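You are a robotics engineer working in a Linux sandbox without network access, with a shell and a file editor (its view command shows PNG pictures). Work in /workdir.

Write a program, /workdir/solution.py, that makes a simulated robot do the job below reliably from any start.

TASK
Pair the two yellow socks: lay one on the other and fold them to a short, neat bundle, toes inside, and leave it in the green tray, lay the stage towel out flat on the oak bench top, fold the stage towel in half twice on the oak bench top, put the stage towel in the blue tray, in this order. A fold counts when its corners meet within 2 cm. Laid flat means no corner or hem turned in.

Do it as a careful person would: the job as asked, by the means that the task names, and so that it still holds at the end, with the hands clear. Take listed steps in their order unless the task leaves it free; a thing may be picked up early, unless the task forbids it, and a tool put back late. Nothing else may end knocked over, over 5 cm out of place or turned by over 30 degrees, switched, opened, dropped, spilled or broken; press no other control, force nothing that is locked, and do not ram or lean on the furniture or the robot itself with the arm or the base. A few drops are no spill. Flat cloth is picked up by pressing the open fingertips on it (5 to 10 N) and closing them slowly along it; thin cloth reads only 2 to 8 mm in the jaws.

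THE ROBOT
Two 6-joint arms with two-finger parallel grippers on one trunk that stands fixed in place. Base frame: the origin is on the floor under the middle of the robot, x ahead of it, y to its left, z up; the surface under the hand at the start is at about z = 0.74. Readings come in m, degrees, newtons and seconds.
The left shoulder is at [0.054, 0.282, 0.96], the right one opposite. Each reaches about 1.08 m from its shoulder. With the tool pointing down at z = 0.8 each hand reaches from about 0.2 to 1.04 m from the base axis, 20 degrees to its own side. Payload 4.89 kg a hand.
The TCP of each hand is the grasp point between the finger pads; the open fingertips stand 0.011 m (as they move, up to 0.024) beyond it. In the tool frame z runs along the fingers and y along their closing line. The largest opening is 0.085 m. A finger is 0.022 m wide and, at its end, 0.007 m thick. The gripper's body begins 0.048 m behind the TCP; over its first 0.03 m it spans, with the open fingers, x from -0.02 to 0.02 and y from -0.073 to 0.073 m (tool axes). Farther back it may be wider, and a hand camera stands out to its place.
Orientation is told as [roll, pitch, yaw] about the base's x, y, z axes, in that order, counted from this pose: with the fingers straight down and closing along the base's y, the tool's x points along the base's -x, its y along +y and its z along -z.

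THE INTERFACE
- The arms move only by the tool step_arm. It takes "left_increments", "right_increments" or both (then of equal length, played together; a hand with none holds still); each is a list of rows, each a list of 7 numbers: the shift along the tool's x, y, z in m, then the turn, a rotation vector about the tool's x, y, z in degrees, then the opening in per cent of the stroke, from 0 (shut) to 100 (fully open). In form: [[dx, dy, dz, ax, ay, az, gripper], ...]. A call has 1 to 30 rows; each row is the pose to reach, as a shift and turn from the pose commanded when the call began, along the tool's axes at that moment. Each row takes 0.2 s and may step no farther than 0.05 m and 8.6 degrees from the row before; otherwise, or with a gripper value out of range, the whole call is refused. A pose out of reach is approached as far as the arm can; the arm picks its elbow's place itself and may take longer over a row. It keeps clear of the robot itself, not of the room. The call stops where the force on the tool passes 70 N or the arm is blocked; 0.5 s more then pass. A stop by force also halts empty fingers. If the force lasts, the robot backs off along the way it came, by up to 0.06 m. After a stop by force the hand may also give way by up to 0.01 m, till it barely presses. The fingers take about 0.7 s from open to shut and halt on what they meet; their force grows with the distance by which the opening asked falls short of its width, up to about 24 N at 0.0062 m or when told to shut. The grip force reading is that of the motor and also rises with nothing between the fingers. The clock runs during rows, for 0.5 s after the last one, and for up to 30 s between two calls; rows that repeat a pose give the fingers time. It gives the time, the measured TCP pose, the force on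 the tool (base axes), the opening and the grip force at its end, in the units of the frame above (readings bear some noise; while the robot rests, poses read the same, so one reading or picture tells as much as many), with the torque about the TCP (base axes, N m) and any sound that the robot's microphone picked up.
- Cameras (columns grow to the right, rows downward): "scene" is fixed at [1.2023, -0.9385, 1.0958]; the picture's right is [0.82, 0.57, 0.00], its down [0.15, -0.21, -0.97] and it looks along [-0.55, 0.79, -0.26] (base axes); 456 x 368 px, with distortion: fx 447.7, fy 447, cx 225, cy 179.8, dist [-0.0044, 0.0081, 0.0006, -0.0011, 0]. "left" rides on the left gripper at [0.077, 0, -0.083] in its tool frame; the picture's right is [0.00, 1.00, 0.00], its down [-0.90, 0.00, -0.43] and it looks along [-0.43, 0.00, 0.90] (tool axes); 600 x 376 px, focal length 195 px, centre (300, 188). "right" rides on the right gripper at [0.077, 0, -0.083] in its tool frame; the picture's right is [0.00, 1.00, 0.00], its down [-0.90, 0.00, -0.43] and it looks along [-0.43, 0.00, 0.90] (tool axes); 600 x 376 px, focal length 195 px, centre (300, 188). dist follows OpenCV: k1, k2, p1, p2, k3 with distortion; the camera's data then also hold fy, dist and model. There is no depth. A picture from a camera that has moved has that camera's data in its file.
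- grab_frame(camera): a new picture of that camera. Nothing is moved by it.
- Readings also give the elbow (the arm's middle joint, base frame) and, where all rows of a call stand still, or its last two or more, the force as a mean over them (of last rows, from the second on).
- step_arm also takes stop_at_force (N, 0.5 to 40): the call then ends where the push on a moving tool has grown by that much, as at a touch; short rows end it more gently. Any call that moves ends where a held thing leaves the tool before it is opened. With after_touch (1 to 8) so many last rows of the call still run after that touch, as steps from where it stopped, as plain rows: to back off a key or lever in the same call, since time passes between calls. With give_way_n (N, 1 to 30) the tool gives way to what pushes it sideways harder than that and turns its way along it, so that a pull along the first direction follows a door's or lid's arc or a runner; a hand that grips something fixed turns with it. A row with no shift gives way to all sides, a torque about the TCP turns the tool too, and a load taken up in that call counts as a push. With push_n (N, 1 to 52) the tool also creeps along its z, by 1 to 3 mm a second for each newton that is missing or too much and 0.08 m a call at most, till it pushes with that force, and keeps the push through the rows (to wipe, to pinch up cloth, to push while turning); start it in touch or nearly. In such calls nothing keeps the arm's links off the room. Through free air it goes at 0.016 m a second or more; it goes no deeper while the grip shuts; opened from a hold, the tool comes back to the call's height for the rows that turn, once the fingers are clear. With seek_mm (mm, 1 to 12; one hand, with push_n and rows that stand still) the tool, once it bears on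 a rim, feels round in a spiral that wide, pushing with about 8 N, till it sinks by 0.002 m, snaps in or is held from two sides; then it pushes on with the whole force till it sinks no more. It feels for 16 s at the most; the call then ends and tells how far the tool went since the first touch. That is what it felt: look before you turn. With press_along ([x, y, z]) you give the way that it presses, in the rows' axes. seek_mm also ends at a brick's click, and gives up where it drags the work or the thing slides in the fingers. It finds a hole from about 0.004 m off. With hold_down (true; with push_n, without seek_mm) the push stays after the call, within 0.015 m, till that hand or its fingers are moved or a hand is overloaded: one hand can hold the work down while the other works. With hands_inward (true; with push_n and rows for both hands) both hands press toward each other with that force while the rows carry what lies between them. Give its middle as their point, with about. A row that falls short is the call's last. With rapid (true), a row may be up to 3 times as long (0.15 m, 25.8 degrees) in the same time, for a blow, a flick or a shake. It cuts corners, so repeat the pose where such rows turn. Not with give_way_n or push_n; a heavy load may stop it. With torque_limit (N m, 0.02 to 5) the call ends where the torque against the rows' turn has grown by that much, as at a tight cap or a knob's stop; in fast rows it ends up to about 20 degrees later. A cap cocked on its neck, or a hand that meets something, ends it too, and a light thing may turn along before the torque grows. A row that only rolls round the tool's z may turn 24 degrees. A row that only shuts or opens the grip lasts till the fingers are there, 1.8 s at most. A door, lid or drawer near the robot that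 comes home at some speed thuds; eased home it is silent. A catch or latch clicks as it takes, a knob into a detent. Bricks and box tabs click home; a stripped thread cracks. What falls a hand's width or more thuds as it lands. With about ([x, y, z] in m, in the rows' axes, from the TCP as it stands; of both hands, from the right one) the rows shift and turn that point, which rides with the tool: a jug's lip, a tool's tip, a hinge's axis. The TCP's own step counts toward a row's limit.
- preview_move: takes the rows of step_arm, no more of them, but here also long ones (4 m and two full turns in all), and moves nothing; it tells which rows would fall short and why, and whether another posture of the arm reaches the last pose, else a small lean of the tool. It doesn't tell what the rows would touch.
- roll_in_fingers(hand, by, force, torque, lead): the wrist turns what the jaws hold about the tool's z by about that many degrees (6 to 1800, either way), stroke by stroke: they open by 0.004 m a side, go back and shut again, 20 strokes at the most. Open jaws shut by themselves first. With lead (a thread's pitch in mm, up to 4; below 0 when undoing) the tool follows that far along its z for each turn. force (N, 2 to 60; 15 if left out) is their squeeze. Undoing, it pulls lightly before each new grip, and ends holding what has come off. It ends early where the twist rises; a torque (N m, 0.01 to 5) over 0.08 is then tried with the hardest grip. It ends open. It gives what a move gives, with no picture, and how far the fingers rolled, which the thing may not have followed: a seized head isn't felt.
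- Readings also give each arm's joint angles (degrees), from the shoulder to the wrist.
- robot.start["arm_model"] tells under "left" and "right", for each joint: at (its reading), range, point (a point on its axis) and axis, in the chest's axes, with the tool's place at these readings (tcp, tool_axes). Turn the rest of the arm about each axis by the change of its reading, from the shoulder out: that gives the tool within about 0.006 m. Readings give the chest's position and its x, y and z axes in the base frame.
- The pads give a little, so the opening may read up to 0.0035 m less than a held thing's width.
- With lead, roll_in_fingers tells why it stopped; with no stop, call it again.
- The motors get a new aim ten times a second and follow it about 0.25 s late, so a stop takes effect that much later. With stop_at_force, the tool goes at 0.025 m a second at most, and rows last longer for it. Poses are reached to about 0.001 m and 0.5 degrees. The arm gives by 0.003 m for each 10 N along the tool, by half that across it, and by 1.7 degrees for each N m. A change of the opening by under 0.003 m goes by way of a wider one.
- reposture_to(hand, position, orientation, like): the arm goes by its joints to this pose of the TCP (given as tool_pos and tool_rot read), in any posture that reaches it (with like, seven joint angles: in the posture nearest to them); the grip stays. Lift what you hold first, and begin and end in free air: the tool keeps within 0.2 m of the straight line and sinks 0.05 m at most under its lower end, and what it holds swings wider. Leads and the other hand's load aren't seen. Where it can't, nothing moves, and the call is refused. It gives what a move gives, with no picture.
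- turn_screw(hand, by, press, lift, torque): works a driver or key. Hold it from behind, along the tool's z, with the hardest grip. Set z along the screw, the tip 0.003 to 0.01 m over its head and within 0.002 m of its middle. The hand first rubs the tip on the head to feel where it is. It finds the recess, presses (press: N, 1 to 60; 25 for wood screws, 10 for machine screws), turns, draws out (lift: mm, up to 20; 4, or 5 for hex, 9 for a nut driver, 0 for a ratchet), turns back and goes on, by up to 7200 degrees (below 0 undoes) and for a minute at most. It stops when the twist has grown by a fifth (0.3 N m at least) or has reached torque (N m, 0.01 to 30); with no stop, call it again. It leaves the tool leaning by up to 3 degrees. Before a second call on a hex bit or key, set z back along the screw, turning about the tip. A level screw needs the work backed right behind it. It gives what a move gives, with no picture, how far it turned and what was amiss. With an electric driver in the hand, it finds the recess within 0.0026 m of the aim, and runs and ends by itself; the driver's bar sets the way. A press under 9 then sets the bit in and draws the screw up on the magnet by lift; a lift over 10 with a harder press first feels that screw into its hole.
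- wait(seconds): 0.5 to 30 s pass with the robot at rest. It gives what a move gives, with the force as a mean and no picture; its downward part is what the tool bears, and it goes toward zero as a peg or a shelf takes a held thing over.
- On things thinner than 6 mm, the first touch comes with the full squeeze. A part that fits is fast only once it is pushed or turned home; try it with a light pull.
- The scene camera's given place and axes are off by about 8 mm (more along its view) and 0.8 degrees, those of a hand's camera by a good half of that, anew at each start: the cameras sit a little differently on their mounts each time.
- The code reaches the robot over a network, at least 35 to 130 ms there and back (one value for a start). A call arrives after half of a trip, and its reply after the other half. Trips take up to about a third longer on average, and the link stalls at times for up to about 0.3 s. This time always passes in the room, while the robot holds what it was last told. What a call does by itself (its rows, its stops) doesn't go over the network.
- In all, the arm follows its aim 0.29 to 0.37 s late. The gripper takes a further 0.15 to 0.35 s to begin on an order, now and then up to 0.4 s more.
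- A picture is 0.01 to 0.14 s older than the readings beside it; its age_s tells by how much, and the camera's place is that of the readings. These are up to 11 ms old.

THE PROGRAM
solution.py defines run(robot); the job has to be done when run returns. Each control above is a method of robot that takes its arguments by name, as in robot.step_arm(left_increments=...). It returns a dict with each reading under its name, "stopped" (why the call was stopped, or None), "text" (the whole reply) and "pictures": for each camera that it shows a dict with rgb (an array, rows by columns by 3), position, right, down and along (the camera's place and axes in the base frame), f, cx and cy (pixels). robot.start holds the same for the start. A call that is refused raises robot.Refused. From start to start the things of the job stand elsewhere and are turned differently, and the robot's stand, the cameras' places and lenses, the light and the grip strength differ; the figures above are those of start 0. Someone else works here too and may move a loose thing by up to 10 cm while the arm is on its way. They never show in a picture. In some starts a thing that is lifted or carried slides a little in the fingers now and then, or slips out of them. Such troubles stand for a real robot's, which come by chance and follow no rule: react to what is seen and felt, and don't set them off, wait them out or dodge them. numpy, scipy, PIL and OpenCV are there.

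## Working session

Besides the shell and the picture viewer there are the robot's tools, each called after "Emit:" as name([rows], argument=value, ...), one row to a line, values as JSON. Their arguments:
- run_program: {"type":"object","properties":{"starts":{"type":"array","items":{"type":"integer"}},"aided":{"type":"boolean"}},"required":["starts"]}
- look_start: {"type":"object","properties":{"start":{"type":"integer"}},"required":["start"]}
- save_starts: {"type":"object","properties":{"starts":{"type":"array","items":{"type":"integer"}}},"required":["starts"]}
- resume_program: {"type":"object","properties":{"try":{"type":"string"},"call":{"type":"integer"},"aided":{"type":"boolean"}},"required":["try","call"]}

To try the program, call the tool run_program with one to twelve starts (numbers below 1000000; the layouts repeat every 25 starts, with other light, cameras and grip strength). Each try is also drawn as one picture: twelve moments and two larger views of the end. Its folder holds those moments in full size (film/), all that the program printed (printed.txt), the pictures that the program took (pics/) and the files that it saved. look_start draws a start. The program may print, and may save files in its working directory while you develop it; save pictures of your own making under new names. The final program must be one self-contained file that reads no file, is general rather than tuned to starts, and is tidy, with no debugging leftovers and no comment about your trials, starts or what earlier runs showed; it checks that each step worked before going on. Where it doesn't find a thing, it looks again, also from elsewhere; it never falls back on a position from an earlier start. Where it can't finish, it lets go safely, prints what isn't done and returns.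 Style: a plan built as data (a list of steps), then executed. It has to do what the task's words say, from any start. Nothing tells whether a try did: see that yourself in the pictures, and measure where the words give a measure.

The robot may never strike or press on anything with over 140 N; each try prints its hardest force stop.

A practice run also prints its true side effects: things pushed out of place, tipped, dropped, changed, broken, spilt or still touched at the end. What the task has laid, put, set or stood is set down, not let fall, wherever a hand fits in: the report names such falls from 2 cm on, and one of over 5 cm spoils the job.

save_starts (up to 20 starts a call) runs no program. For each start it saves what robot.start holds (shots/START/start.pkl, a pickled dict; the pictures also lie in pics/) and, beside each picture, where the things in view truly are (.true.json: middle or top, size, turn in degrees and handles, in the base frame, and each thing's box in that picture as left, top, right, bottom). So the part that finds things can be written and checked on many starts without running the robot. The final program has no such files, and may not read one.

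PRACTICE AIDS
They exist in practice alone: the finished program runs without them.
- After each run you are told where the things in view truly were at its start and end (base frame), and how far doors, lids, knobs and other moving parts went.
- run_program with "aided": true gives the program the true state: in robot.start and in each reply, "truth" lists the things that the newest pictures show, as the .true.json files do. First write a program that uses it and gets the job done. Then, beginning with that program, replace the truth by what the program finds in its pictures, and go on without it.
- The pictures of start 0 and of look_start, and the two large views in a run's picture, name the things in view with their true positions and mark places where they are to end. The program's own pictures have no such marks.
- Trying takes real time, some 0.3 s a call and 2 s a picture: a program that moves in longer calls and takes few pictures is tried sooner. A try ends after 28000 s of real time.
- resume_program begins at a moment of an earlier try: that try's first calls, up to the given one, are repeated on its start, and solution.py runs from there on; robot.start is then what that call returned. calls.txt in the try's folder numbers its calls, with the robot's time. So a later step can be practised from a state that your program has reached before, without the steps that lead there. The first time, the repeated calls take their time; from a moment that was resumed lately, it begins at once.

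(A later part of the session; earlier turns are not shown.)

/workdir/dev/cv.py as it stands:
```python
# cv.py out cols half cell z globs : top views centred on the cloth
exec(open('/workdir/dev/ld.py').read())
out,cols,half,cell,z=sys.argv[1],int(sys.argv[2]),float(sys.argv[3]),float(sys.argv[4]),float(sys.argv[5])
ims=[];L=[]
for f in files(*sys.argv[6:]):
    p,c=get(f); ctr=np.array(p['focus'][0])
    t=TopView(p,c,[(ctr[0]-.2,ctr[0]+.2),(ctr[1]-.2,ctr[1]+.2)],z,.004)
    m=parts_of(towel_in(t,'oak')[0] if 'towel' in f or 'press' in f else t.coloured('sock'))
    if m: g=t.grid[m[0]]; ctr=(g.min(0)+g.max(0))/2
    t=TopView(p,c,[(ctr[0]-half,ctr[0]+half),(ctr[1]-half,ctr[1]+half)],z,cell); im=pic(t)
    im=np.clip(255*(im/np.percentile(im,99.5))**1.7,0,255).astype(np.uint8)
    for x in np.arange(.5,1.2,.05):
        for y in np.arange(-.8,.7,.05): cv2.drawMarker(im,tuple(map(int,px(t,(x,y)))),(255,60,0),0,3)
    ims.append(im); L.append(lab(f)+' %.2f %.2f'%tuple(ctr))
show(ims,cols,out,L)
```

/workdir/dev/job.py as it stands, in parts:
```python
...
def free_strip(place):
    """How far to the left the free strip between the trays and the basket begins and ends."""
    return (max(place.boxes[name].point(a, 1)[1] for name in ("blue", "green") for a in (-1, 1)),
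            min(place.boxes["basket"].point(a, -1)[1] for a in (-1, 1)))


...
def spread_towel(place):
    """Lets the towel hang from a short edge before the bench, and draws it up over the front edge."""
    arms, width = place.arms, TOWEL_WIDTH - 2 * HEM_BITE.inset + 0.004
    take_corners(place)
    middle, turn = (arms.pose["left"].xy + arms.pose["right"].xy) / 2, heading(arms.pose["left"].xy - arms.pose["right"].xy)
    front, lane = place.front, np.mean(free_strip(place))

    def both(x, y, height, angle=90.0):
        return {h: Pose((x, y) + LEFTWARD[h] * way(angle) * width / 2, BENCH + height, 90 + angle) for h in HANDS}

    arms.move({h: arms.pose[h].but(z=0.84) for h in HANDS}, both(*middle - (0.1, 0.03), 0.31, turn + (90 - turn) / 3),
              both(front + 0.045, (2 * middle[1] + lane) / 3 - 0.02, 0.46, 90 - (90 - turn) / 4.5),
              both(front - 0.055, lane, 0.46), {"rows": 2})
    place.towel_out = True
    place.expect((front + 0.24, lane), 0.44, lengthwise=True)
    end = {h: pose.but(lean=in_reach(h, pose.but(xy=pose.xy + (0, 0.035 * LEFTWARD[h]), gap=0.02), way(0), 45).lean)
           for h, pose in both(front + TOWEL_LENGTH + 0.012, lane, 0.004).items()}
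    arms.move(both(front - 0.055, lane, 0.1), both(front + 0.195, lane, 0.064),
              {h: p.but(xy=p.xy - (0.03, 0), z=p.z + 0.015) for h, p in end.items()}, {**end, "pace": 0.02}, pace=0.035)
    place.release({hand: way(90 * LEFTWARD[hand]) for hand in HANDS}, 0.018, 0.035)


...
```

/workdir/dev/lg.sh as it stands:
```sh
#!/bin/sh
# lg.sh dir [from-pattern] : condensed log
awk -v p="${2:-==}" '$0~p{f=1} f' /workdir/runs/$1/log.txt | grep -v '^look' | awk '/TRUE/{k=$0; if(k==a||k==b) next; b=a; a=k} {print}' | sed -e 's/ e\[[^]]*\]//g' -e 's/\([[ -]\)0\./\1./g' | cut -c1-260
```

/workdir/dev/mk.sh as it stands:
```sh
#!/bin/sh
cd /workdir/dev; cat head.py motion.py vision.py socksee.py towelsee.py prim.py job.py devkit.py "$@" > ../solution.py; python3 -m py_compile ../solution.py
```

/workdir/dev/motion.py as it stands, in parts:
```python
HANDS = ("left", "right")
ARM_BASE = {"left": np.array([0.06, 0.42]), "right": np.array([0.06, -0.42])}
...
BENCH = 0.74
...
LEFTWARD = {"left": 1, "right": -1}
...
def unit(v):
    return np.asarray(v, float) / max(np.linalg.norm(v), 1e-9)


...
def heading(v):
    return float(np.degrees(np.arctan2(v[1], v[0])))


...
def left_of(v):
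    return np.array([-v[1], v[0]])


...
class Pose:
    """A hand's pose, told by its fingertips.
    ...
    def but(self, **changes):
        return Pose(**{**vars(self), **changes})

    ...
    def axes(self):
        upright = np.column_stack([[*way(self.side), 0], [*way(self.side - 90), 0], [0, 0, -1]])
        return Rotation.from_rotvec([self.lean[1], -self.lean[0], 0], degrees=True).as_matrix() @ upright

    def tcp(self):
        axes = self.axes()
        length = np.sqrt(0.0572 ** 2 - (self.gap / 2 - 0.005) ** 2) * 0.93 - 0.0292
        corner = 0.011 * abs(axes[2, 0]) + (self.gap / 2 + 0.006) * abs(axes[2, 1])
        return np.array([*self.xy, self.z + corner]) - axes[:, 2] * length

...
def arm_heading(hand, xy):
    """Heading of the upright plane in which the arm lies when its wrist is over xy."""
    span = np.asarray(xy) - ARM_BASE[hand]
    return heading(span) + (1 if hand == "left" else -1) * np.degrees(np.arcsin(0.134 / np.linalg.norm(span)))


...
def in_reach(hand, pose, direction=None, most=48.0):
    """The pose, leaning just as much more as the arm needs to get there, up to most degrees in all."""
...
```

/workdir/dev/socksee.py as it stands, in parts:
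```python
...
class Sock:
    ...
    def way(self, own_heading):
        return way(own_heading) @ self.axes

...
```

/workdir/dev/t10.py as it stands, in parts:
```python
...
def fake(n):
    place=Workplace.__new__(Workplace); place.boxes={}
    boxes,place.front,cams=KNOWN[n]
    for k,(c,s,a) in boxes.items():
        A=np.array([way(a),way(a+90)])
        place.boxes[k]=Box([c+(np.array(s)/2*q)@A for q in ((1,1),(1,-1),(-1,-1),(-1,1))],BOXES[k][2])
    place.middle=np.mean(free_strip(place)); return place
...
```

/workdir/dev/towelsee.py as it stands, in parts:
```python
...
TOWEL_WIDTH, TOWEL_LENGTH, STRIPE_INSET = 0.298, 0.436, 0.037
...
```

```bash
cd /workdir/dev; cat > t12.py <<'E'
__name__='x'
exec(open('/workdir/dev/t10.py').read())
for n in (115,107,116,102,123,113,108):
    place=fake(n); lane=np.mean(free_strip(place)); w=TOWEL_WIDTH-.052; s=f'{n} {lane:.3f} '
    for h in HANDS:
      pose=Pose((.554+.448,lane+LEFTWARD[h]*w/2),BENCH+.004,180)
      for k in (0,.5,1):
        d=way(k*heading(pose.xy-ARM_BASE[h]))
        p=in_reach(h,pose.but(lean=in_reach(h,pose.but(xy=pose.xy+(0,.035*LEFTWARD[h]),gap=.02),d,45).lean))
        along=p.axes()[:,2]; wrist=p.tcp()-.242*along; plane=way(arm_heading(h,wrist[:2])); joint=wrist-.1*unit(np.cross(along,[*left_of(plane),0]))
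        s+=f'| {h[0]} {np.round(p.lean).astype(int).tolist()} z {joint[2]:.3f} '
    print(s)
E
python3 t12.py
```

```text
115 -0.183 | l [47, -4] z 0.862 | l [39, -11] z 0.890 | l [34, -17] z 0.899 | r [8, 0] z 0.996 | r [7, 0] z 0.996 | r [7, 1] z 0.996 
107 -0.164 | l [41, -3] z 0.890 | l [35, -9] z 0.907 | l [31, -15] z 0.913 | r [8, 0] z 0.995 | r [8, 1] z 0.995 | r [8, 1] z 0.995 
116 -0.162 | l [40, -3] z 0.891 | l [35, -9] z 0.908 | l [31, -15] z 0.914 | r [8, 0] z 0.994 | r [8, 1] z 0.995 | r [8, 1] z 0.995 
102 -0.123 | l [32, -2] z 0.924 | l [29, -7] z 0.932 | l [26, -12] z 0.935 | r [10, 0] z 0.991 | r [10, 1] z 0.991 | r [9, 2] z 0.992 
123 -0.107 | l [29, -2] z 0.933 | l [27, -6] z 0.939 | l [25, -11] z 0.942 | r [10, 0] z 0.989 | r [10, 1] z 0.990 | r [10, 2] z 0.990 
113 0.045 | l [14, -1] z 0.981 | l [14, -2] z 0.981 | l [13, -4] z 0.982 | r [22, 1] z 0.959 | r [20, 4] z 0.962 | r [19, 7] z 0.963 
108 0.048 | l [14, -1] z 0.981 | l [13, -2] z 0.982 | l [13, -3] z 0.983 | r [22, 1] z 0.958 | r [21, 4] z 0.961 | r [19, 7] z 0.962 
```

```bash
cd /workdir/dev; python3 - <<'E'
j=open('job.py').read()
def rep(src,a,b):
    assert src.count(a)==1,(a,src.count(a)); return src.replace(a,b)
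j=rep(j,'''    end = {h: pose.but(lean=in_reach(h, pose.but(xy=pose.xy + (0, 0.035 * LEFTWARD[h]), gap=0.02), way(0), 45).lean)
           for h, pose in both(front + TOWEL_LENGTH + 0.012, lane, 0.004).items()}
''','''    end = both(front + TOWEL_LENGTH + 0.012, lane, 0.004)
    for hand, pose in end.items():
        swept = pose.but(xy=pose.xy + (0, 0.035 * LEFTWARD[hand]), gap=0.02)
        pose.lean = in_reach(hand, swept, way(heading(pose.xy - ARM_BASE[hand]) / 2), 45).lean
''')
open('job.py','w').write(j)
E
./mk.sh; for s in 112 113 115 116 118 120 121 123; do echo $s $(grep -E '^sheet' ../runs/030_start$s/log.txt | uniq | sed -e 's/.*sides \(\[[^]]*\]\).*/\1/' -e 's/0\.//g' | tr -d ,); done
```

```text
112 [438 296 419 297] [218 296 214 304] [221 298 218 303] [229 161 216 143] [216 16 21 146] [149 228 164 238]
113 [446 296 43 301] [226 303 212 305] [227 303 214 304] [219 162 212 15] [218 161 213 148] [16 213 173 233]
115 [437 296 437 295] [22 302 216 3] [22 303 217 301] [226 159 219 146] [217 156 218 145] [154 218 149 222]
116 [439 296 429 299] [221 3 215 304] [221 301 216 304] [231 164 222 148] [218 158 219 145] [157 224 156 225]
118 [439 302 433 294] [226 302 212 304] [226 304 213 303] [222 16 22 143] [215 158 221 144] [16 22 141 219]
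120 [436 295 428 297] [218 293 223 311] [218 3 227 289] [227 153 226 15] [224 155 227 148] [164 223 148 2]
121 [436 296 434 297] [221 301 209 303] [222 305 209 298] [224 157 222 142] [217 158 223 143] [153 212 147 221]
123 [44 296 428 296] [221 302 217 301] [224 304 218 301] [226 162 219 146] [215 159 219 146] [157 226 15 222]
```

Emit:
run_program(starts=[124,128,129,131,132,133,138,139,140,142,144,147], aided=true)

```text
start 124: the program ran to its end; ended at 314 s after 144 calls; force stops 0; side effects: none; picture: runs/031_start124/film.png
truly, at the start (base frame, m): green tray inside top [0.93, -0.38, 0.744], turned -90.0 degrees; yellow sock middle [0.729, -0.028, 0.742]; yellow sock middle [0.94, -0.012, 0.743]; stage towel middle [0.809, 0.402, 0.767]; oak bench top top [0.949, -0.15, 0.74], turned -90.0 degrees; blue tray inside top [0.707, -0.427, 0.744], turned -92.0 degrees
truly, at the end (base frame, m): green tray inside top [0.93, -0.38, 0.744], turned -90.0 degrees; yellow sock middle [0.922, -0.379, 0.758]; yellow sock middle [0.93, -0.381, 0.759]; stage towel middle [0.704, -0.429, 0.756]; oak bench top top [0.949, -0.15, 0.74], turned -90.0 degrees; blue tray inside top [0.707, -0.427, 0.744], turned -92.0 degrees; blue tray middle [0.707, -0.427, 0.757], turned -92.0 degrees; grey basket middle [0.814, 0.407, 0.775], turned -90.0 degrees

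start 128: the program ran to its end; ended at 264 s after 130 calls; force stops 0; side effects: none; picture: runs/031_start128/film.png
truly, at the start (base frame, m): green tray inside top [0.941, -0.369, 0.744], turned -85.0 degrees; yellow sock middle [0.891, -0.034, 0.742]; yellow sock middle [0.73, -0.007, 0.743]; stage towel middle [0.809, 0.402, 0.768]; oak bench top top [0.949, -0.15, 0.74], turned -90.0 degrees; blue tray inside top [0.692, -0.44, 0.744], turned -93.0 degrees; grey basket middle [0.842, 0.384, 0.775], turned -90.0 degrees; blue tray middle [0.692, -0.44, 0.757], turned -93.0 degrees
truly, at the end (base frame, m): green tray inside top [0.941, -0.369, 0.744], turned -85.0 degrees; yellow sock middle [0.942, -0.363, 0.759]; yellow sock middle [0.94, -0.363, 0.759]; stage towel middle [0.718, 0.019, 0.752]; oak bench top top [0.949, -0.15, 0.74], turned -90.0 degrees; blue tray inside top [0.692, -0.44, 0.744], turned -93.0 degrees; blue tray middle [0.692, -0.44, 0.757], turned -93.0 degrees; grey basket middle [0.843, 0.384, 0.775], turned -90.0 degrees
Not done: fold the towel in half again; press the second fold; put the towel in the blue tray

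start 129: the program ran to its end; ended at 236 s after 117 calls; force stops 0; side effects: none; picture: runs/031_start129/film.png
truly, at the start (base frame, m): green tray inside top [0.924, -0.422, 0.744], turned -91.0 degrees; yellow sock middle [0.729, -0.055, 0.742]; yellow sock middle [0.891, -0.069, 0.743]; stage towel middle [0.808, 0.353, 0.767]; oak bench top top [0.949, -0.2, 0.74], turned -90.0 degrees; blue tray inside top [0.701, -0.424, 0.744], turned -88.0 degrees; blue tray middle [0.701, -0.424, 0.757], turned -88.0 degrees; grey basket middle [0.848, 0.371, 0.775], turned -91.0 degrees
truly, at the end (base frame, m): yellow sock middle [0.929, -0.419, 0.76]; yellow sock middle [0.928, -0.422, 0.76]; stage towel middle [0.629, -0.043, 0.724]; oak bench top top [0.949, -0.2, 0.74], turned -90.0 degrees; blue tray inside top [0.701, -0.424, 0.744], turned -88.0 degrees; blue tray middle [0.701, -0.424, 0.757], turned -88.0 degrees; grey basket middle [0.848, 0.371, 0.775], turned -91.0 degrees
lay the towel out flat: cloth has clung to the fingers
lay the towel out flat: no two corners of the towel lie open
lay the towel out flat: no two corners of the towel lie open
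lay the towel out flat: no two corners of the towel lie open
Not done: lay the towel out flat; fold the towel in half; press the first fold; fold the towel in half again; press the second fold; put the towel in the blue tray

start 131: the program ran to its end; ended at 308 s after 146 calls; force stops 0; side effects: none; picture: runs/031_start131/film.png
truly, at the start (base frame, m): green tray inside top [0.928, -0.433, 0.744], turned -80.0 degrees; yellow sock middle [0.68, -0.08, 0.742]; yellow sock middle [0.939, -0.068, 0.742]; stage towel middle [0.809, 0.352, 0.768]; oak bench top top [0.949, -0.2, 0.74], turned -90.0 degrees; blue tray inside top [0.686, -0.483, 0.744], turned -91.0 degrees; grey basket middle [0.815, 0.314, 0.775], turned -86.0 degrees; blue tray middle [0.686, -0.483, 0.757], turned -91.0 degrees
truly, at the end (base frame, m): green tray inside top [0.928, -0.433, 0.744], turned -80.0 degrees; yellow sock middle [0.934, -0.437, 0.759]; yellow sock middle [0.93, -0.436, 0.76]; stage towel middle [0.687, -0.49, 0.755]; oak bench top top [0.949, -0.2, 0.74], turned -90.0 degrees; blue tray inside top [0.686, -0.483, 0.744], turned -91.0 degrees; blue tray middle [0.686, -0.483, 0.757], turned -91.0 degrees; grey basket middle [0.821, 0.313, 0.775], turned -85.0 degrees

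start 132: the program ran to its end; ended at 314 s after 152 calls; force stops 0; side effects: none; picture: runs/031_start132/film.png
truly, at the start (base frame, m): green tray inside top [0.933, -0.516, 0.744], turned -91.0 degrees; yellow sock middle [0.68, -0.148, 0.742]; yellow sock middle [0.94, -0.188, 0.743]; stage towel middle [0.809, 0.252, 0.767]; oak bench top top [0.949, -0.3, 0.74], turned -90.0 degrees; blue tray inside top [0.696, -0.544, 0.744], turned -85.0 degrees; grey basket middle [0.822, 0.222, 0.775], turned -90.0 degrees; blue tray middle [0.696, -0.544, 0.757], turned -85.0 degrees
truly, at the end (base frame, m): green tray inside top [0.933, -0.516, 0.744], turned -91.0 degrees; yellow sock middle [0.936, -0.515, 0.76]; yellow sock middle [0.949, -0.512, 0.759]; stage towel middle [0.714, -0.538, 0.76]; oak bench top top [0.949, -0.3, 0.74], turned -90.0 degrees; blue tray inside top [0.697, -0.548, 0.744], turned -86.0 degrees; blue tray middle [0.697, -0.548, 0.757], turned -86.0 degrees; grey basket middle [0.82, 0.23, 0.775], turned -89.0 degrees
Not done: put the towel in the blue tray

start 133: the program ran to its end; ended at 358 s after 176 calls; force stops 0; side effects: none; picture: runs/031_start133/film.png
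truly, at the start (base frame, m): green tray inside top [0.934, -0.298, 0.744], turned -93.0 degrees; yellow sock middle [0.73, 0.052, 0.742]; yellow sock middle [0.94, 0.028, 0.743]; stage towel middle [0.808, 0.453, 0.767]; oak bench top top [0.949, -0.1, 0.74], turned -90.0 degrees; blue tray inside top [0.692, -0.326, 0.744], turned -90.0 degrees; grey basket middle [0.816, 0.458, 0.775], turned -87.0 degrees; blue tray middle [0.692, -0.326, 0.757], turned -90.0 degrees
truly, at the end (base frame, m): green tray inside top [0.934, -0.298, 0.744], turned -93.0 degrees; yellow sock middle [0.921, -0.296, 0.759]; yellow sock middle [0.924, -0.298, 0.759]; stage towel middle [0.69, -0.315, 0.759]; oak bench top top [0.949, -0.1, 0.74], turned -90.0 degrees; blue tray inside top [0.692, -0.326, 0.744], turned -90.0 degrees; blue tray middle [0.692, -0.326, 0.757], turned -90.0 degrees; grey basket middle [0.795, 0.434, 0.775], turned -87.0 degrees
put the towel in the blue tray: a layer has stayed behind
put the towel in the blue tray: a layer has stayed behind

start 138: the program ran to its end; ended at 363 s after 169 calls; force stops 0; side effects: none; picture: runs/031_start138/film.png
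truly, at the start (base frame, m): green tray inside top [0.93, -0.31, 0.744], turned -83.0 degrees; yellow sock middle [0.89, 0.051, 0.742]; yellow sock middle [0.73, 0.018, 0.743]; stage towel middle [0.809, 0.452, 0.768]; oak bench top top [0.949, -0.1, 0.74], turned -90.0 degrees; blue tray inside top [0.7, -0.359, 0.744], turned -90.0 degrees; grey basket middle [0.855, 0.46, 0.775], turned -90.0 degrees; blue tray middle [0.7, -0.359, 0.757], turned -90.0 degrees; green tray middle [0.93, -0.31, 0.757], turned -83.0 degrees
truly, at the end (base frame, m): green tray inside top [0.93, -0.31, 0.744], turned -83.0 degrees; yellow sock middle [0.928, -0.326, 0.76]; yellow sock middle [0.929, -0.329, 0.76]; stage towel middle [0.701, -0.342, 0.758]; oak bench top top [0.949, -0.1, 0.74], turned -90.0 degrees; blue tray inside top [0.7, -0.359, 0.744], turned -90.0 degrees; blue tray middle [0.7, -0.359, 0.757], turned -90.0 degrees; grey basket middle [0.831, 0.438, 0.775], turned -90.0 degrees
put the towel in the blue tray: a layer has stayed behind
Not done: put the towel in the blue tray

start 139: the program ran to its end; ended at 311 s after 146 calls; force stops 0; side effects: none; picture: runs/031_start139/film.png
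truly, at the start (base frame, m): green tray inside top [0.93, -0.43, 0.744], turned -90.0 degrees; yellow sock middle [0.68, -0.059, 0.742]; yellow sock middle [0.939, -0.054, 0.743]; stage towel middle [0.808, 0.352, 0.767]; oak bench top top [0.949, -0.2, 0.74], turned -90.0 degrees; blue tray inside top [0.709, -0.482, 0.744], turned -91.0 degrees; blue tray middle [0.709, -0.482, 0.757], turned -91.0 degrees; grey basket middle [0.839, 0.334, 0.775], turned -95.0 degrees; green tray middle [0.93, -0.43, 0.757], turned -90.0 degrees
truly, at the end (base frame, m): green tray inside top [0.93, -0.43, 0.744], turned -90.0 degrees; yellow sock middle [0.937, -0.428, 0.759]; yellow sock middle [0.928, -0.429, 0.76]; stage towel middle [0.705, -0.488, 0.755]; oak bench top top [0.949, -0.2, 0.74], turned -90.0 degrees; blue tray inside top [0.709, -0.482, 0.744], turned -91.0 degrees; blue tray middle [0.709, -0.482, 0.757], turned -91.0 degrees; grey basket middle [0.839, 0.334, 0.775], turned -95.0 degrees

start 140: the program ran to its end; ended at 309 s after 148 calls; force stops 0; side effects: none; picture: runs/031_start140/film.png
truly, at the start (base frame, m): green tray inside top [0.938, -0.519, 0.744], turned -98.0 degrees; yellow sock middle [0.729, -0.159, 0.742]; yellow sock middle [0.94, -0.173, 0.743]; stage towel middle [0.808, 0.252, 0.767]; oak bench top top [0.949, -0.3, 0.74], turned -90.0 degrees; blue tray inside top [0.701, -0.606, 0.744], turned -87.0 degrees; grey basket middle [0.829, 0.239, 0.775], turned -97.0 degrees; blue tray middle [0.701, -0.606, 0.757], turned -87.0 degrees
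truly, at the end (base frame, m): green tray inside top [0.938, -0.519, 0.744], turned -98.0 degrees; yellow sock middle [0.92, -0.523, 0.758]; yellow sock middle [0.925, -0.522, 0.759]; stage towel middle [0.716, -0.58, 0.758]; oak bench top top [0.949, -0.3, 0.74], turned -90.0 degrees; blue tray inside top [0.701, -0.606, 0.744], turned -87.0 degrees; blue tray middle [0.701, -0.606, 0.757], turned -87.0 degrees; grey basket middle [0.829, 0.239, 0.775], turned -97.0 degrees

start 142: the program ran to its end; ended at 291 s after 140 calls; force stops 0; side effects: none; picture: runs/031_start142/film.png
truly, at the start (base frame, m): green tray inside top [0.945, -0.352, 0.744], turned -98.0 degrees; yellow sock middle [0.73, -0.098, 0.742]; yellow sock middle [0.939, -0.063, 0.743]; stage towel middle [0.809, 0.352, 0.768]; oak bench top top [0.949, -0.2, 0.74], turned -90.0 degrees; blue tray inside top [0.709, -0.496, 0.744], turned -88.0 degrees; grey basket middle [0.813, 0.326, 0.775], turned -86.0 degrees
truly, at the end (base frame, m): green tray inside top [0.945, -0.352, 0.744], turned -98.0 degrees; yellow sock middle [0.932, -0.348, 0.758]; yellow sock middle [0.939, -0.35, 0.759]; stage towel middle [0.707, -0.499, 0.756]; oak bench top top [0.949, -0.2, 0.74], turned -90.0 degrees; blue tray inside top [0.709, -0.496, 0.744], turned -88.0 degrees; blue tray middle [0.709, -0.496, 0.757], turned -88.0 degrees; grey basket middle [0.813, 0.326, 0.775], turned -86.0 degrees

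start 144: the program ran to its end; ended at 324 s after 146 calls; force stops 0; side effects: none; picture: runs/031_start144/film.png
truly, at the start (base frame, m): green tray inside top [0.943, -0.372, 0.744], turned -94.0 degrees; yellow sock middle [0.939, 0.017, 0.742]; yellow sock middle [0.68, -0.041, 0.743]; stage towel middle [0.809, 0.403, 0.768]; oak bench top top [0.949, -0.15, 0.74], turned -90.0 degrees; blue tray inside top [0.691, -0.416, 0.744], turned -90.0 degrees; blue tray middle [0.691, -0.416, 0.757], turned -90.0 degrees; green tray middle [0.943, -0.372, 0.757], turned -94.0 degrees
truly, at the end (base frame, m): green tray inside top [0.943, -0.372, 0.744], turned -94.0 degrees; yellow sock middle [0.939, -0.372, 0.761]; yellow sock middle [0.946, -0.374, 0.76]; stage towel middle [0.691, -0.414, 0.756]; oak bench top top [0.949, -0.15, 0.74], turned -90.0 degrees; blue tray inside top [0.691, -0.416, 0.744], turned -90.0 degrees; blue tray middle [0.691, -0.416, 0.757], turned -90.0 degrees; grey basket middle [0.84, 0.397, 0.775], turned -90.0 degrees

start 147: the program ran to its end; ended at 298 s after 144 calls; force stops 0; side effects: none; picture: runs/031_start147/film.png
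truly, at the start (base frame, m): green tray inside top [0.93, -0.418, 0.744], turned -94.0 degrees; yellow sock middle [0.681, -0.082, 0.742]; yellow sock middle [0.939, -0.074, 0.743]; stage towel middle [0.81, 0.353, 0.767]; oak bench top top [0.949, -0.2, 0.74], turned -90.0 degrees; blue tray inside top [0.687, -0.449, 0.744], turned -88.0 degrees; grey basket middle [0.815, 0.356, 0.775], turned -90.0 degrees; blue tray middle [0.687, -0.449, 0.757], turned -88.0 degrees
truly, at the end (base frame, m): green tray inside top [0.93, -0.418, 0.744], turned -94.0 degrees; yellow sock middle [0.948, -0.418, 0.759]; yellow sock middle [0.947, -0.421, 0.759]; stage towel middle [0.695, -0.434, 0.756]; oak bench top top [0.949, -0.2, 0.74], turned -90.0 degrees; blue tray inside top [0.687, -0.449, 0.744], turned -88.0 degrees; blue tray middle [0.687, -0.449, 0.757], turned -88.0 degrees; grey basket middle [0.815, 0.356, 0.775], turned -90.0 degrees
```

```bash
cd /workdir/dev; python3 cv.py a 4 .16 .001 .758 '031_start*:stow_towel'; python3 cv.py b 4 .14 .00088 .752 '031_start*:quarter_towel'; python3 - <<'P'
import cv2,numpy as np
a,b=cv2.imread('/workdir/view/a.png'),cv2.imread('/workdir/view/b.png')
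W=max(a.shape[1],b.shape[1]); f=lambda i:cv2.copyMakeBorder(i,0,0,0,W-i.shape[1],0)
cv2.imwrite('/workdir/view/a.png',f(a)); cv2.imwrite('/workdir/view/b.png',f(b))
P
for d in ../runs/031_start*; do echo ${d: -3} $(grep -E '^sheet' $d/log.txt | uniq | sed -e 's/.*sides \(\[[^]]*\]\).*/\1/' -e 's/0\.//g' | tr -d ,) $(grep -E '^stacked|^tabs' $d/log.txt | sed -e 's/[a-z{}:,'"'"']//g' -e 's/0\.0//g' | tr '\n' '|'); done
```

```text
124 [438 288 428 299] [206 31 21 305] [206 311 208 3] [225 152 222 15] [215 155 222 151] [15 231 145 22] 1.038| 3 31| 33 32| 34 2| 35 25|
128 [436 294 419 296] [221 313 215 305] [221 314 216 303] [227 149 265 126] 0.982| 31 17| 33 18| 33 18| 36 21|
129 1.04|
131 [436 296 437 299] [22 306 207 302] [22 306 207 3] [223 159 221 148] [219 159 221 146] [16 219 143 219] 0.997| 31 12| 32 12| 33 23| 34 26|
132 [434 296 432 295] [202 315 194 308] [204 316 191 302] [212 153 209 147] [203 165 194 149] [152 186 166 21] 1.093| 36 28| 38 31| 23 12| 32 2|
133 [44 298 438 301] [216 309 218 303] [216 31 218 295] [227 153 225 149] [22 159 224 15] [107 246 125 228] 0.96| 31 13| 3 18| 35 21| 36 23|
138 [441 295 428 297] [217 308 217 304] [218 311 218 301] [225 159 223 147] [216 162 222 152] [114 284 141 221] 0.996| 27 12| 31 12| 32 16| 36 18|
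139 [434 296 434 296] [215 308 216 305] [217 309 218 301] [221 16 221 146] [216 162 22 146] [161 217 148 216] 1.042| 33 17| 31 17| 34 16| 35 2|
140 [438 294 438 3] [231 279 225 302] [231 294 225 289] [231 148 233 143] [222 149 232 147] [117 253 15 231] 1.014| 16 12| 14 12| 36 28| 36 32|
142 [443 297 425 296] [219 308 214 307] [22 307 216 307] [222 157 22 153] [219 158 217 149] [155 217 156 22] 1.0| 17 17| 16 17| 28 15| 32 18|
144 [442 29 434 296] [212 309 216 309] [216 311 214 3] [221 157 223 15] [215 158 221 148] [137 24 143 217] 1.012| 24 12| 3 16| 34 2| 36 23|
147 [431 291 438 298] [222 31 214 302] [22 31 213 302] [221 157 222 149] [216 159 22 147] [159 219 156 219] 0.977| 3 17| 33 19| 3 2| 33 24|
```

View /workdir/view/b.png

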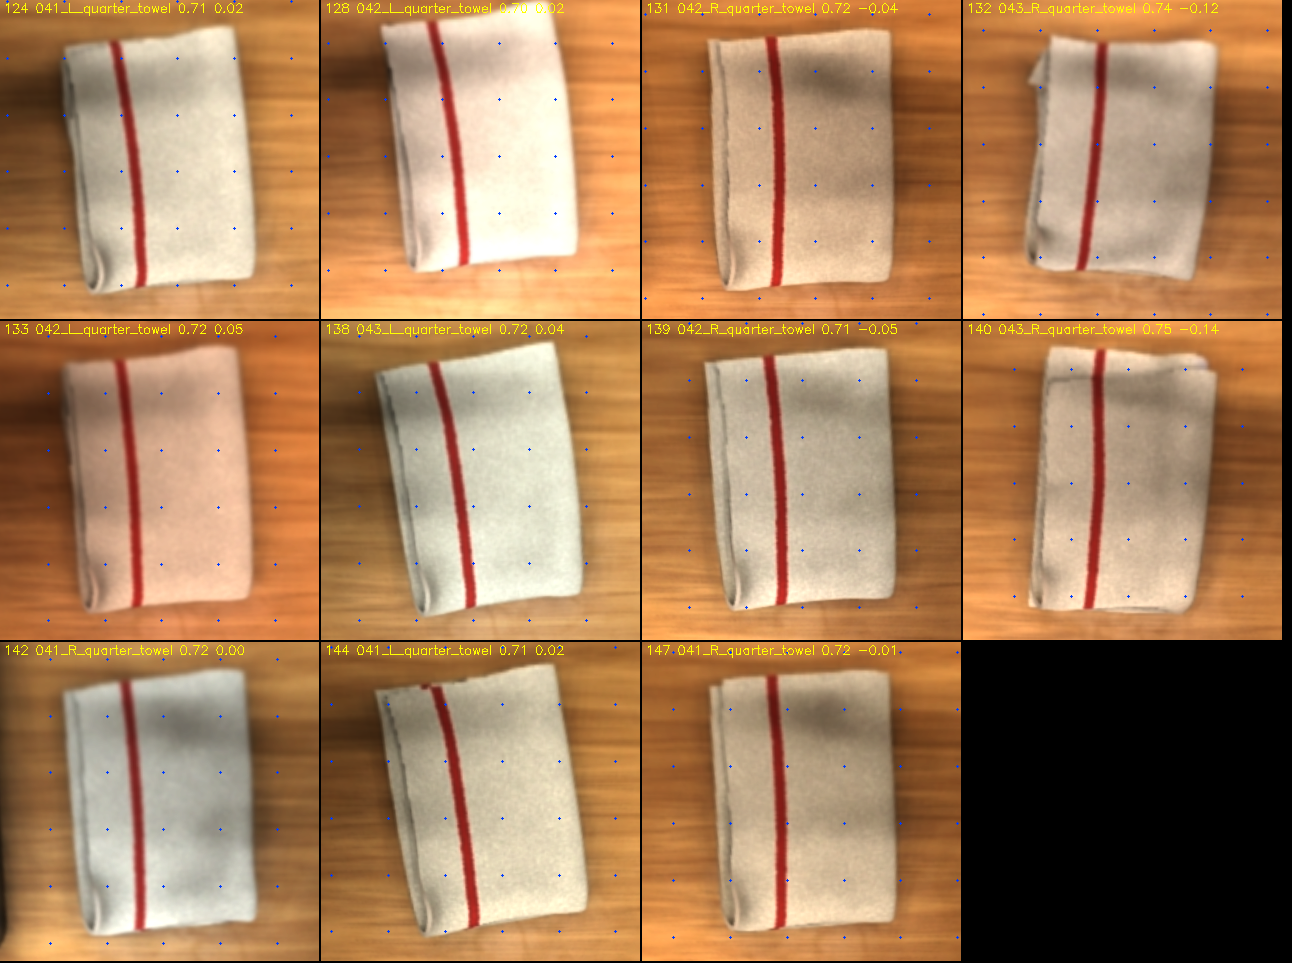

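View /workdir/view/a.png

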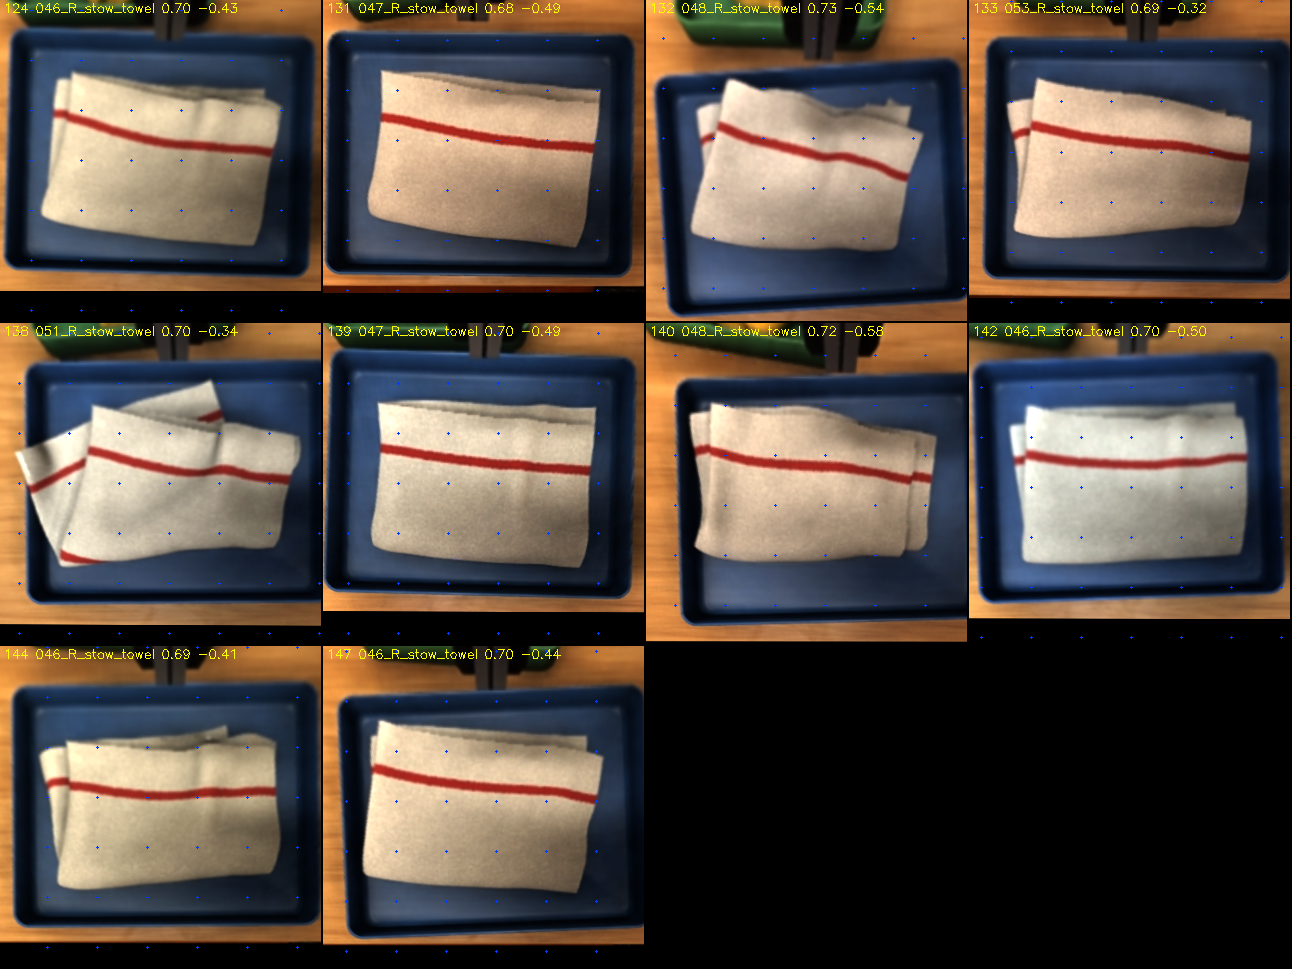

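```bash
cd /workdir/dev; for d in ../runs/030_start* ../runs/031_start*; do awk '/== stow_towel/{f=1} f' $d/log.txt | grep -E '^\[|^peel|TROUBLE' | awk -v n=${d: -3} '/push_n/{match($0,/r: .*/); s=substr($0,RSTART); gsub(/ e\[[^]]*\]/,"",s); printf "\n%s %s ->", n, s; k=1; next} /^peel/{printf " (%s/%s)", $3,$4; next} /TROUBLE/{k=0;next} k>0&&k<6{printf " %s", $NF; k++}'; done; echo; ./lg.sh 031_start129 '== spread' | head -34 | cut -c1-250
```

```text
112 r: [0.8, -0.035, 0.745] s272 l[-18.0, 9.0] F[1.7, -0.4, 8.0] gap 7.7 -> 7.7 7.7 (0/113) 6.7 6.7 14.0
113 r: [0.79, 0.107, 0.745] s280 l[-20.0, 35.0] F[3.0, 1.7, 10.9] gap 9.6 -> 8.3 7.9 (0/111) 7.5 7.5 14.9
115 r: [0.789, -0.13, 0.745] s274 l[-18.0, -1.0] F[-1.9, -2.8, 9.5] gap 9.7 -> 9.1 9.1 (0/111) 8.6 8.2 15.2
116 r: [0.791, -0.095, 0.745] s275 l[-18.0, -1.0] F[-1.6, -0.7, 9.7] gap 10.6 -> 9.8 9.4 (0/110) 8.4 8.0 15.3
118 r: [0.778, -0.032, 0.745] s279 l[-18.0, -1.0] F[0.6, 1.0, 7.5] gap 10.9 -> 10.9 10.9 (0/113) 10.9 10.5 18.3
120 r: [0.804, -0.043, 0.745] s270 l[-18.0, 9.0] F[-2.3, 1.1, 11.7] gap 9.8 -> 9.7 9.2 (0/110) 9.0 8.5 15.7
121 r: [0.783, -0.011, 0.745] s274 l[-18.0, 6.0] F[2.2, 1.0, 7.2] gap 18.0 -> 17.5 17.5 (0/111) 8.3 7.8 15.3
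123 r: [0.792, -0.053, 0.745] s276 l[-18.0, 2.0] F[1.7, 0.7, 6.8] gap 8.8 -> 8.3 8.3 (0/111) 7.1 7.1 14.1
124 r: [0.786, 0.024, 0.745] s276 l[-14.0, 5.0] F[-0.3, 0.7, 9.4] gap 8.9 -> 8.8 8.8 (0/111) 8.0 7.3 14.6
131 r: [0.798, -0.034, 0.745] s272 l[-18.0, 8.0] F[0.7, 0.9, 7.2] gap 10.4 -> 10.4 9.8 (0/113) 9.8 9.8 17.4
132 r: [0.802, -0.129, 0.745] s265 l[-18.0, 1.0] F[3.3, -0.8, 9.0] gap 11.5 -> 11.3 10.5 (0/110) 7.5 5.4 12.5
133 r: [0.8, 0.061, 0.745] s275 l[-9.0, 9.0] F[1.9, -0.9, 6.0] gap 16.2 -> 16.2 16.2 (45/111) 16.2 23.6 59.8
133 r: [0.806, 0.061, 0.745] s275 l[-9.0, 11.0] F[-0.5, -0.1, 9.0] gap 7.7 -> 7.3 7.3 (52/110) 7.3 14.2 60.2
133 r: [0.812, 0.061, 0.745] s275 l[-9.0, 14.0] F[0.9, -0.6, 8.1] gap 7.2 -> 6.7 6.7 (17/110) 6.7 6.7 13.9
138 r: [0.8, 0.049, 0.745] s279 l[-9.0, 7.0] F[0.1, 0.4, 8.4] gap 7.1 -> 7.1 7.1 (106/112) 7.1 14.1 60.5
138 r: [0.814, 0.049, 0.745] s278 l[-10.0, 14.0] F[-1.7, 2.0, 8.9] gap 5.8 -> 5.5 5.5 (6/112) 5.0 5.0 12.5
139 r: [0.79, -0.044, 0.745] s274 l[-18.0, 2.0] F[2.1, -0.8, 6.3] gap 17.6 -> 16.9 16.9 (0/111) 10.2 9.6 17.2
140 r: [0.833, -0.152, 0.745] s266 l[-18.0, 3.0] F[1.6, 0.8, 10.2] gap 7.8 -> 7.3 6.9 (16/111) 6.4 6.1 12.9
142 r: [0.799, 0.005, 0.745] s274 l[-13.0, 6.0] F[1.6, 3.3, 9.1] gap 9.1 -> 8.1 8.1 (16/110) 7.0 7.0 14.1
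144 r: [0.792, 0.024, 0.745] s279 l[-8.0, -1.0] F[2.1, -0.3, 6.8] gap 14.5 -> 13.9 13.9 (0/113) 8.0 8.0 15.3
147 r: [0.799, -0.011, 0.745] s273 l[-13.0, 2.0] F[1.7, -0.1, 11.1] gap 8.3 -> 8.3 8.0 (0/113) 7.3 7.0 14.1
== spread_towel
[107.9 +4] n5   l: [.845, .323, 1.06] s180 l[.0, .0] F[-.2, .8, .2] gap .0 r: [.55, -.466, 1.05] s180 l[.0, .0] F[-.2, -.1, .1] gap .0
   TRUE  [.808, .353, .767] [[.641, .26, .754], [.916, .244, .748], [.929, .396, .772], [.729, .421, .75]] top .826 sides [.275, .153, .202, .183]
find heap [.835, .323] .42 area .05 cut .0
corners [[[.912, .249], .765, -1, 120.0], [[.638, .255], .657, 1, 72.0]]
shift [.79, .327] [.079, .035]
[112.1 +8] n8   l: [.788, .336, .787] s186 l[.0, .0] F[.0, .3, -.1] gap 74.7 r: [.55, -.466, 1.05] s180 l[.0, .0] F[.3, .6, .0] gap .0
[114.5 +12] n8 {'stop_at_force': 5.0} stopped in row 8 (left hand): the force on the tool changed by as much as was asked; the commanded pose now lies on the row's line, as far along as the tool got l: [.788, .336, .75] s186 l[.0, .0] F[.0, -.4, 2.6]
[117.9 +20] n8   l: [.791, .335, .761] s186 l[-.0, .0] F[.3, -.3, .4] gap 10.5
[122.7 +24] n17   l: [.87, .37, .88] s186 l[-.0, .0] F[.0, -1.0, -.1] gap 59.8
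[124.7 +4] n6   l: [.845, .323, 1.06] s180 l[.0, .0] F[.3, -.3, .7] gap .1 r: [.55, -.466, 1.05] s180 l[.0, .0] F[.6, -.5, -.3] gap .0
   TRUE  [.865, .384, .763] [[.705, .264, .754], [.99, .261, .747], [.975, .484, .76], [.776, .44, .749]] top .813 sides [.285, .224, .204, .19]
find heap [.835, .323] .42 area .055 cut .0
corners [[[.984, .261], .837, -1, 108.0], [[.7, .261], .827, 1, 72.0], [[.986, .475], .741, -1, 120.0]]
grip right .011 [7.553, 3.83] [.028, .04, 6] 0
grip left .026 [.304, -10.642] [.028, .037, 3] 0
[130.4 +10] n14   l: [.971, .272, .87] s108 l[4.0, -11.0] F[.1, -.1, .4] gap 36.8 r: [.55, -.466, 1.05] s72 l[.0, .0] F[.1, -.1, -.1] gap .0
[135.0 +5] n19   l: [.971, .272, .87] s108 l[4.0, -11.0] F[-.4, -.3, -.6] gap 36.8 r: [.712, .272, .87] s72 l[10.0, 6.0] F[-.6, .5, .0] gap 40.1
confirm .023 .011
[136.9 +5] n5   l: [.971, .272, .75] s108 l[.0, -11.0] F[-.3, .2, .3] gap 36.8 r: [.712, .272, .75] s72 l[8.0, 4.0] F[-1.0, -.5, .1] gap 40.1
[139.9 +11] n11 {'push_n': 7.0}  l: [.958, .268, .75] s108 l[.0, -11.0] F[-.6, .2, 7.6] gap 5.3 r: [.725, .268, .75] s72 l[9.0, 5.0] F[-1.9, .4, 7.3] gap 4.9
[141.1 +6] n2   l: [.958, .268, .762] s108 l[.0, -11.0] F[-.4, -.1, .0] gap 4.9 r: [.725, .268, .762] s72 l[9.0, 5.0] F[-.1, .1, -.1] gap 4.1
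[146.4 +26] n23   l: [.5, .084, 1.2] s180 l[.0, .0] F[-.4, -1.4, -.4] gap 4.5 r: [.5, -.162, 1.2] s180 l[.0, .0] F[-.1, -.1, -.3] gap 3.8
[152.8 +26] n28   l: [1.003, .084, .744] s180 l[20.0, -4.0] F[-.2, -.5, 2.3] gap 4.5 r: [1.003, -.162, .744] s180 l[14.0, 2.0] F[-.1, .9, .5] gap 3.8
[155.6 +10] n10   l: [1.003, .124, .814] s180 l[20.0, -4.0] F[-.9, -.3, .3] gap 18.6 r: [1.003, -.202, .814] s180 l[14.0, 2.0] F[-1.1, -.7, -.7] gap 18.1
[160.5 +17] n16   l: [.55, .374, 1.05] s180 l[.0, .0] F[.3, -1.1, .5] gap 4.4 r: [.786, -.037, 1.08] s270 l[.0, .0] F[.6, .0, -.3] gap .0
TROUBLE lay the towel out flat cloth has clung to the fingers
VERDICT lay the towel out flat None
[165.5 +18] n21   l: [.85, -.046, .76] s180 l[1.0, -.0] F[-1.0, -.4, .0] gap 4.4 r: [.55, -.466, 1.05] s180 l[.0, .0] F[-.9, -.2, .7] gap .0
[168.9 +10] n7   l: [.85, -.046, .86] s180 l[3.0, -2.0] F[-.3, -.2, .8] gap 30.4 r: [.55, -.466, 1.05] s180 l[.0, .0] F[-.2, .3, .2] gap 30.0
== spread_towel
[174.1 +5] n14   l: [.55, .374, 1.05] s180 l[.0, .0] F[.4, .5, .1] gap .0 r: [.81, -.096, 1.06] s180 l[.0, .0] F[.1, .5, .6] gap .2
   TRUE  [.629, -.043, .724] [[.536, -.132, .673], [.823, -.089, .755], [.876, -.019, .743], [.522, .032, .59]] top .77 sides [.29, .088, .358, .165]
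find towel [.8, -.096] .42 area .029 cut .179
```

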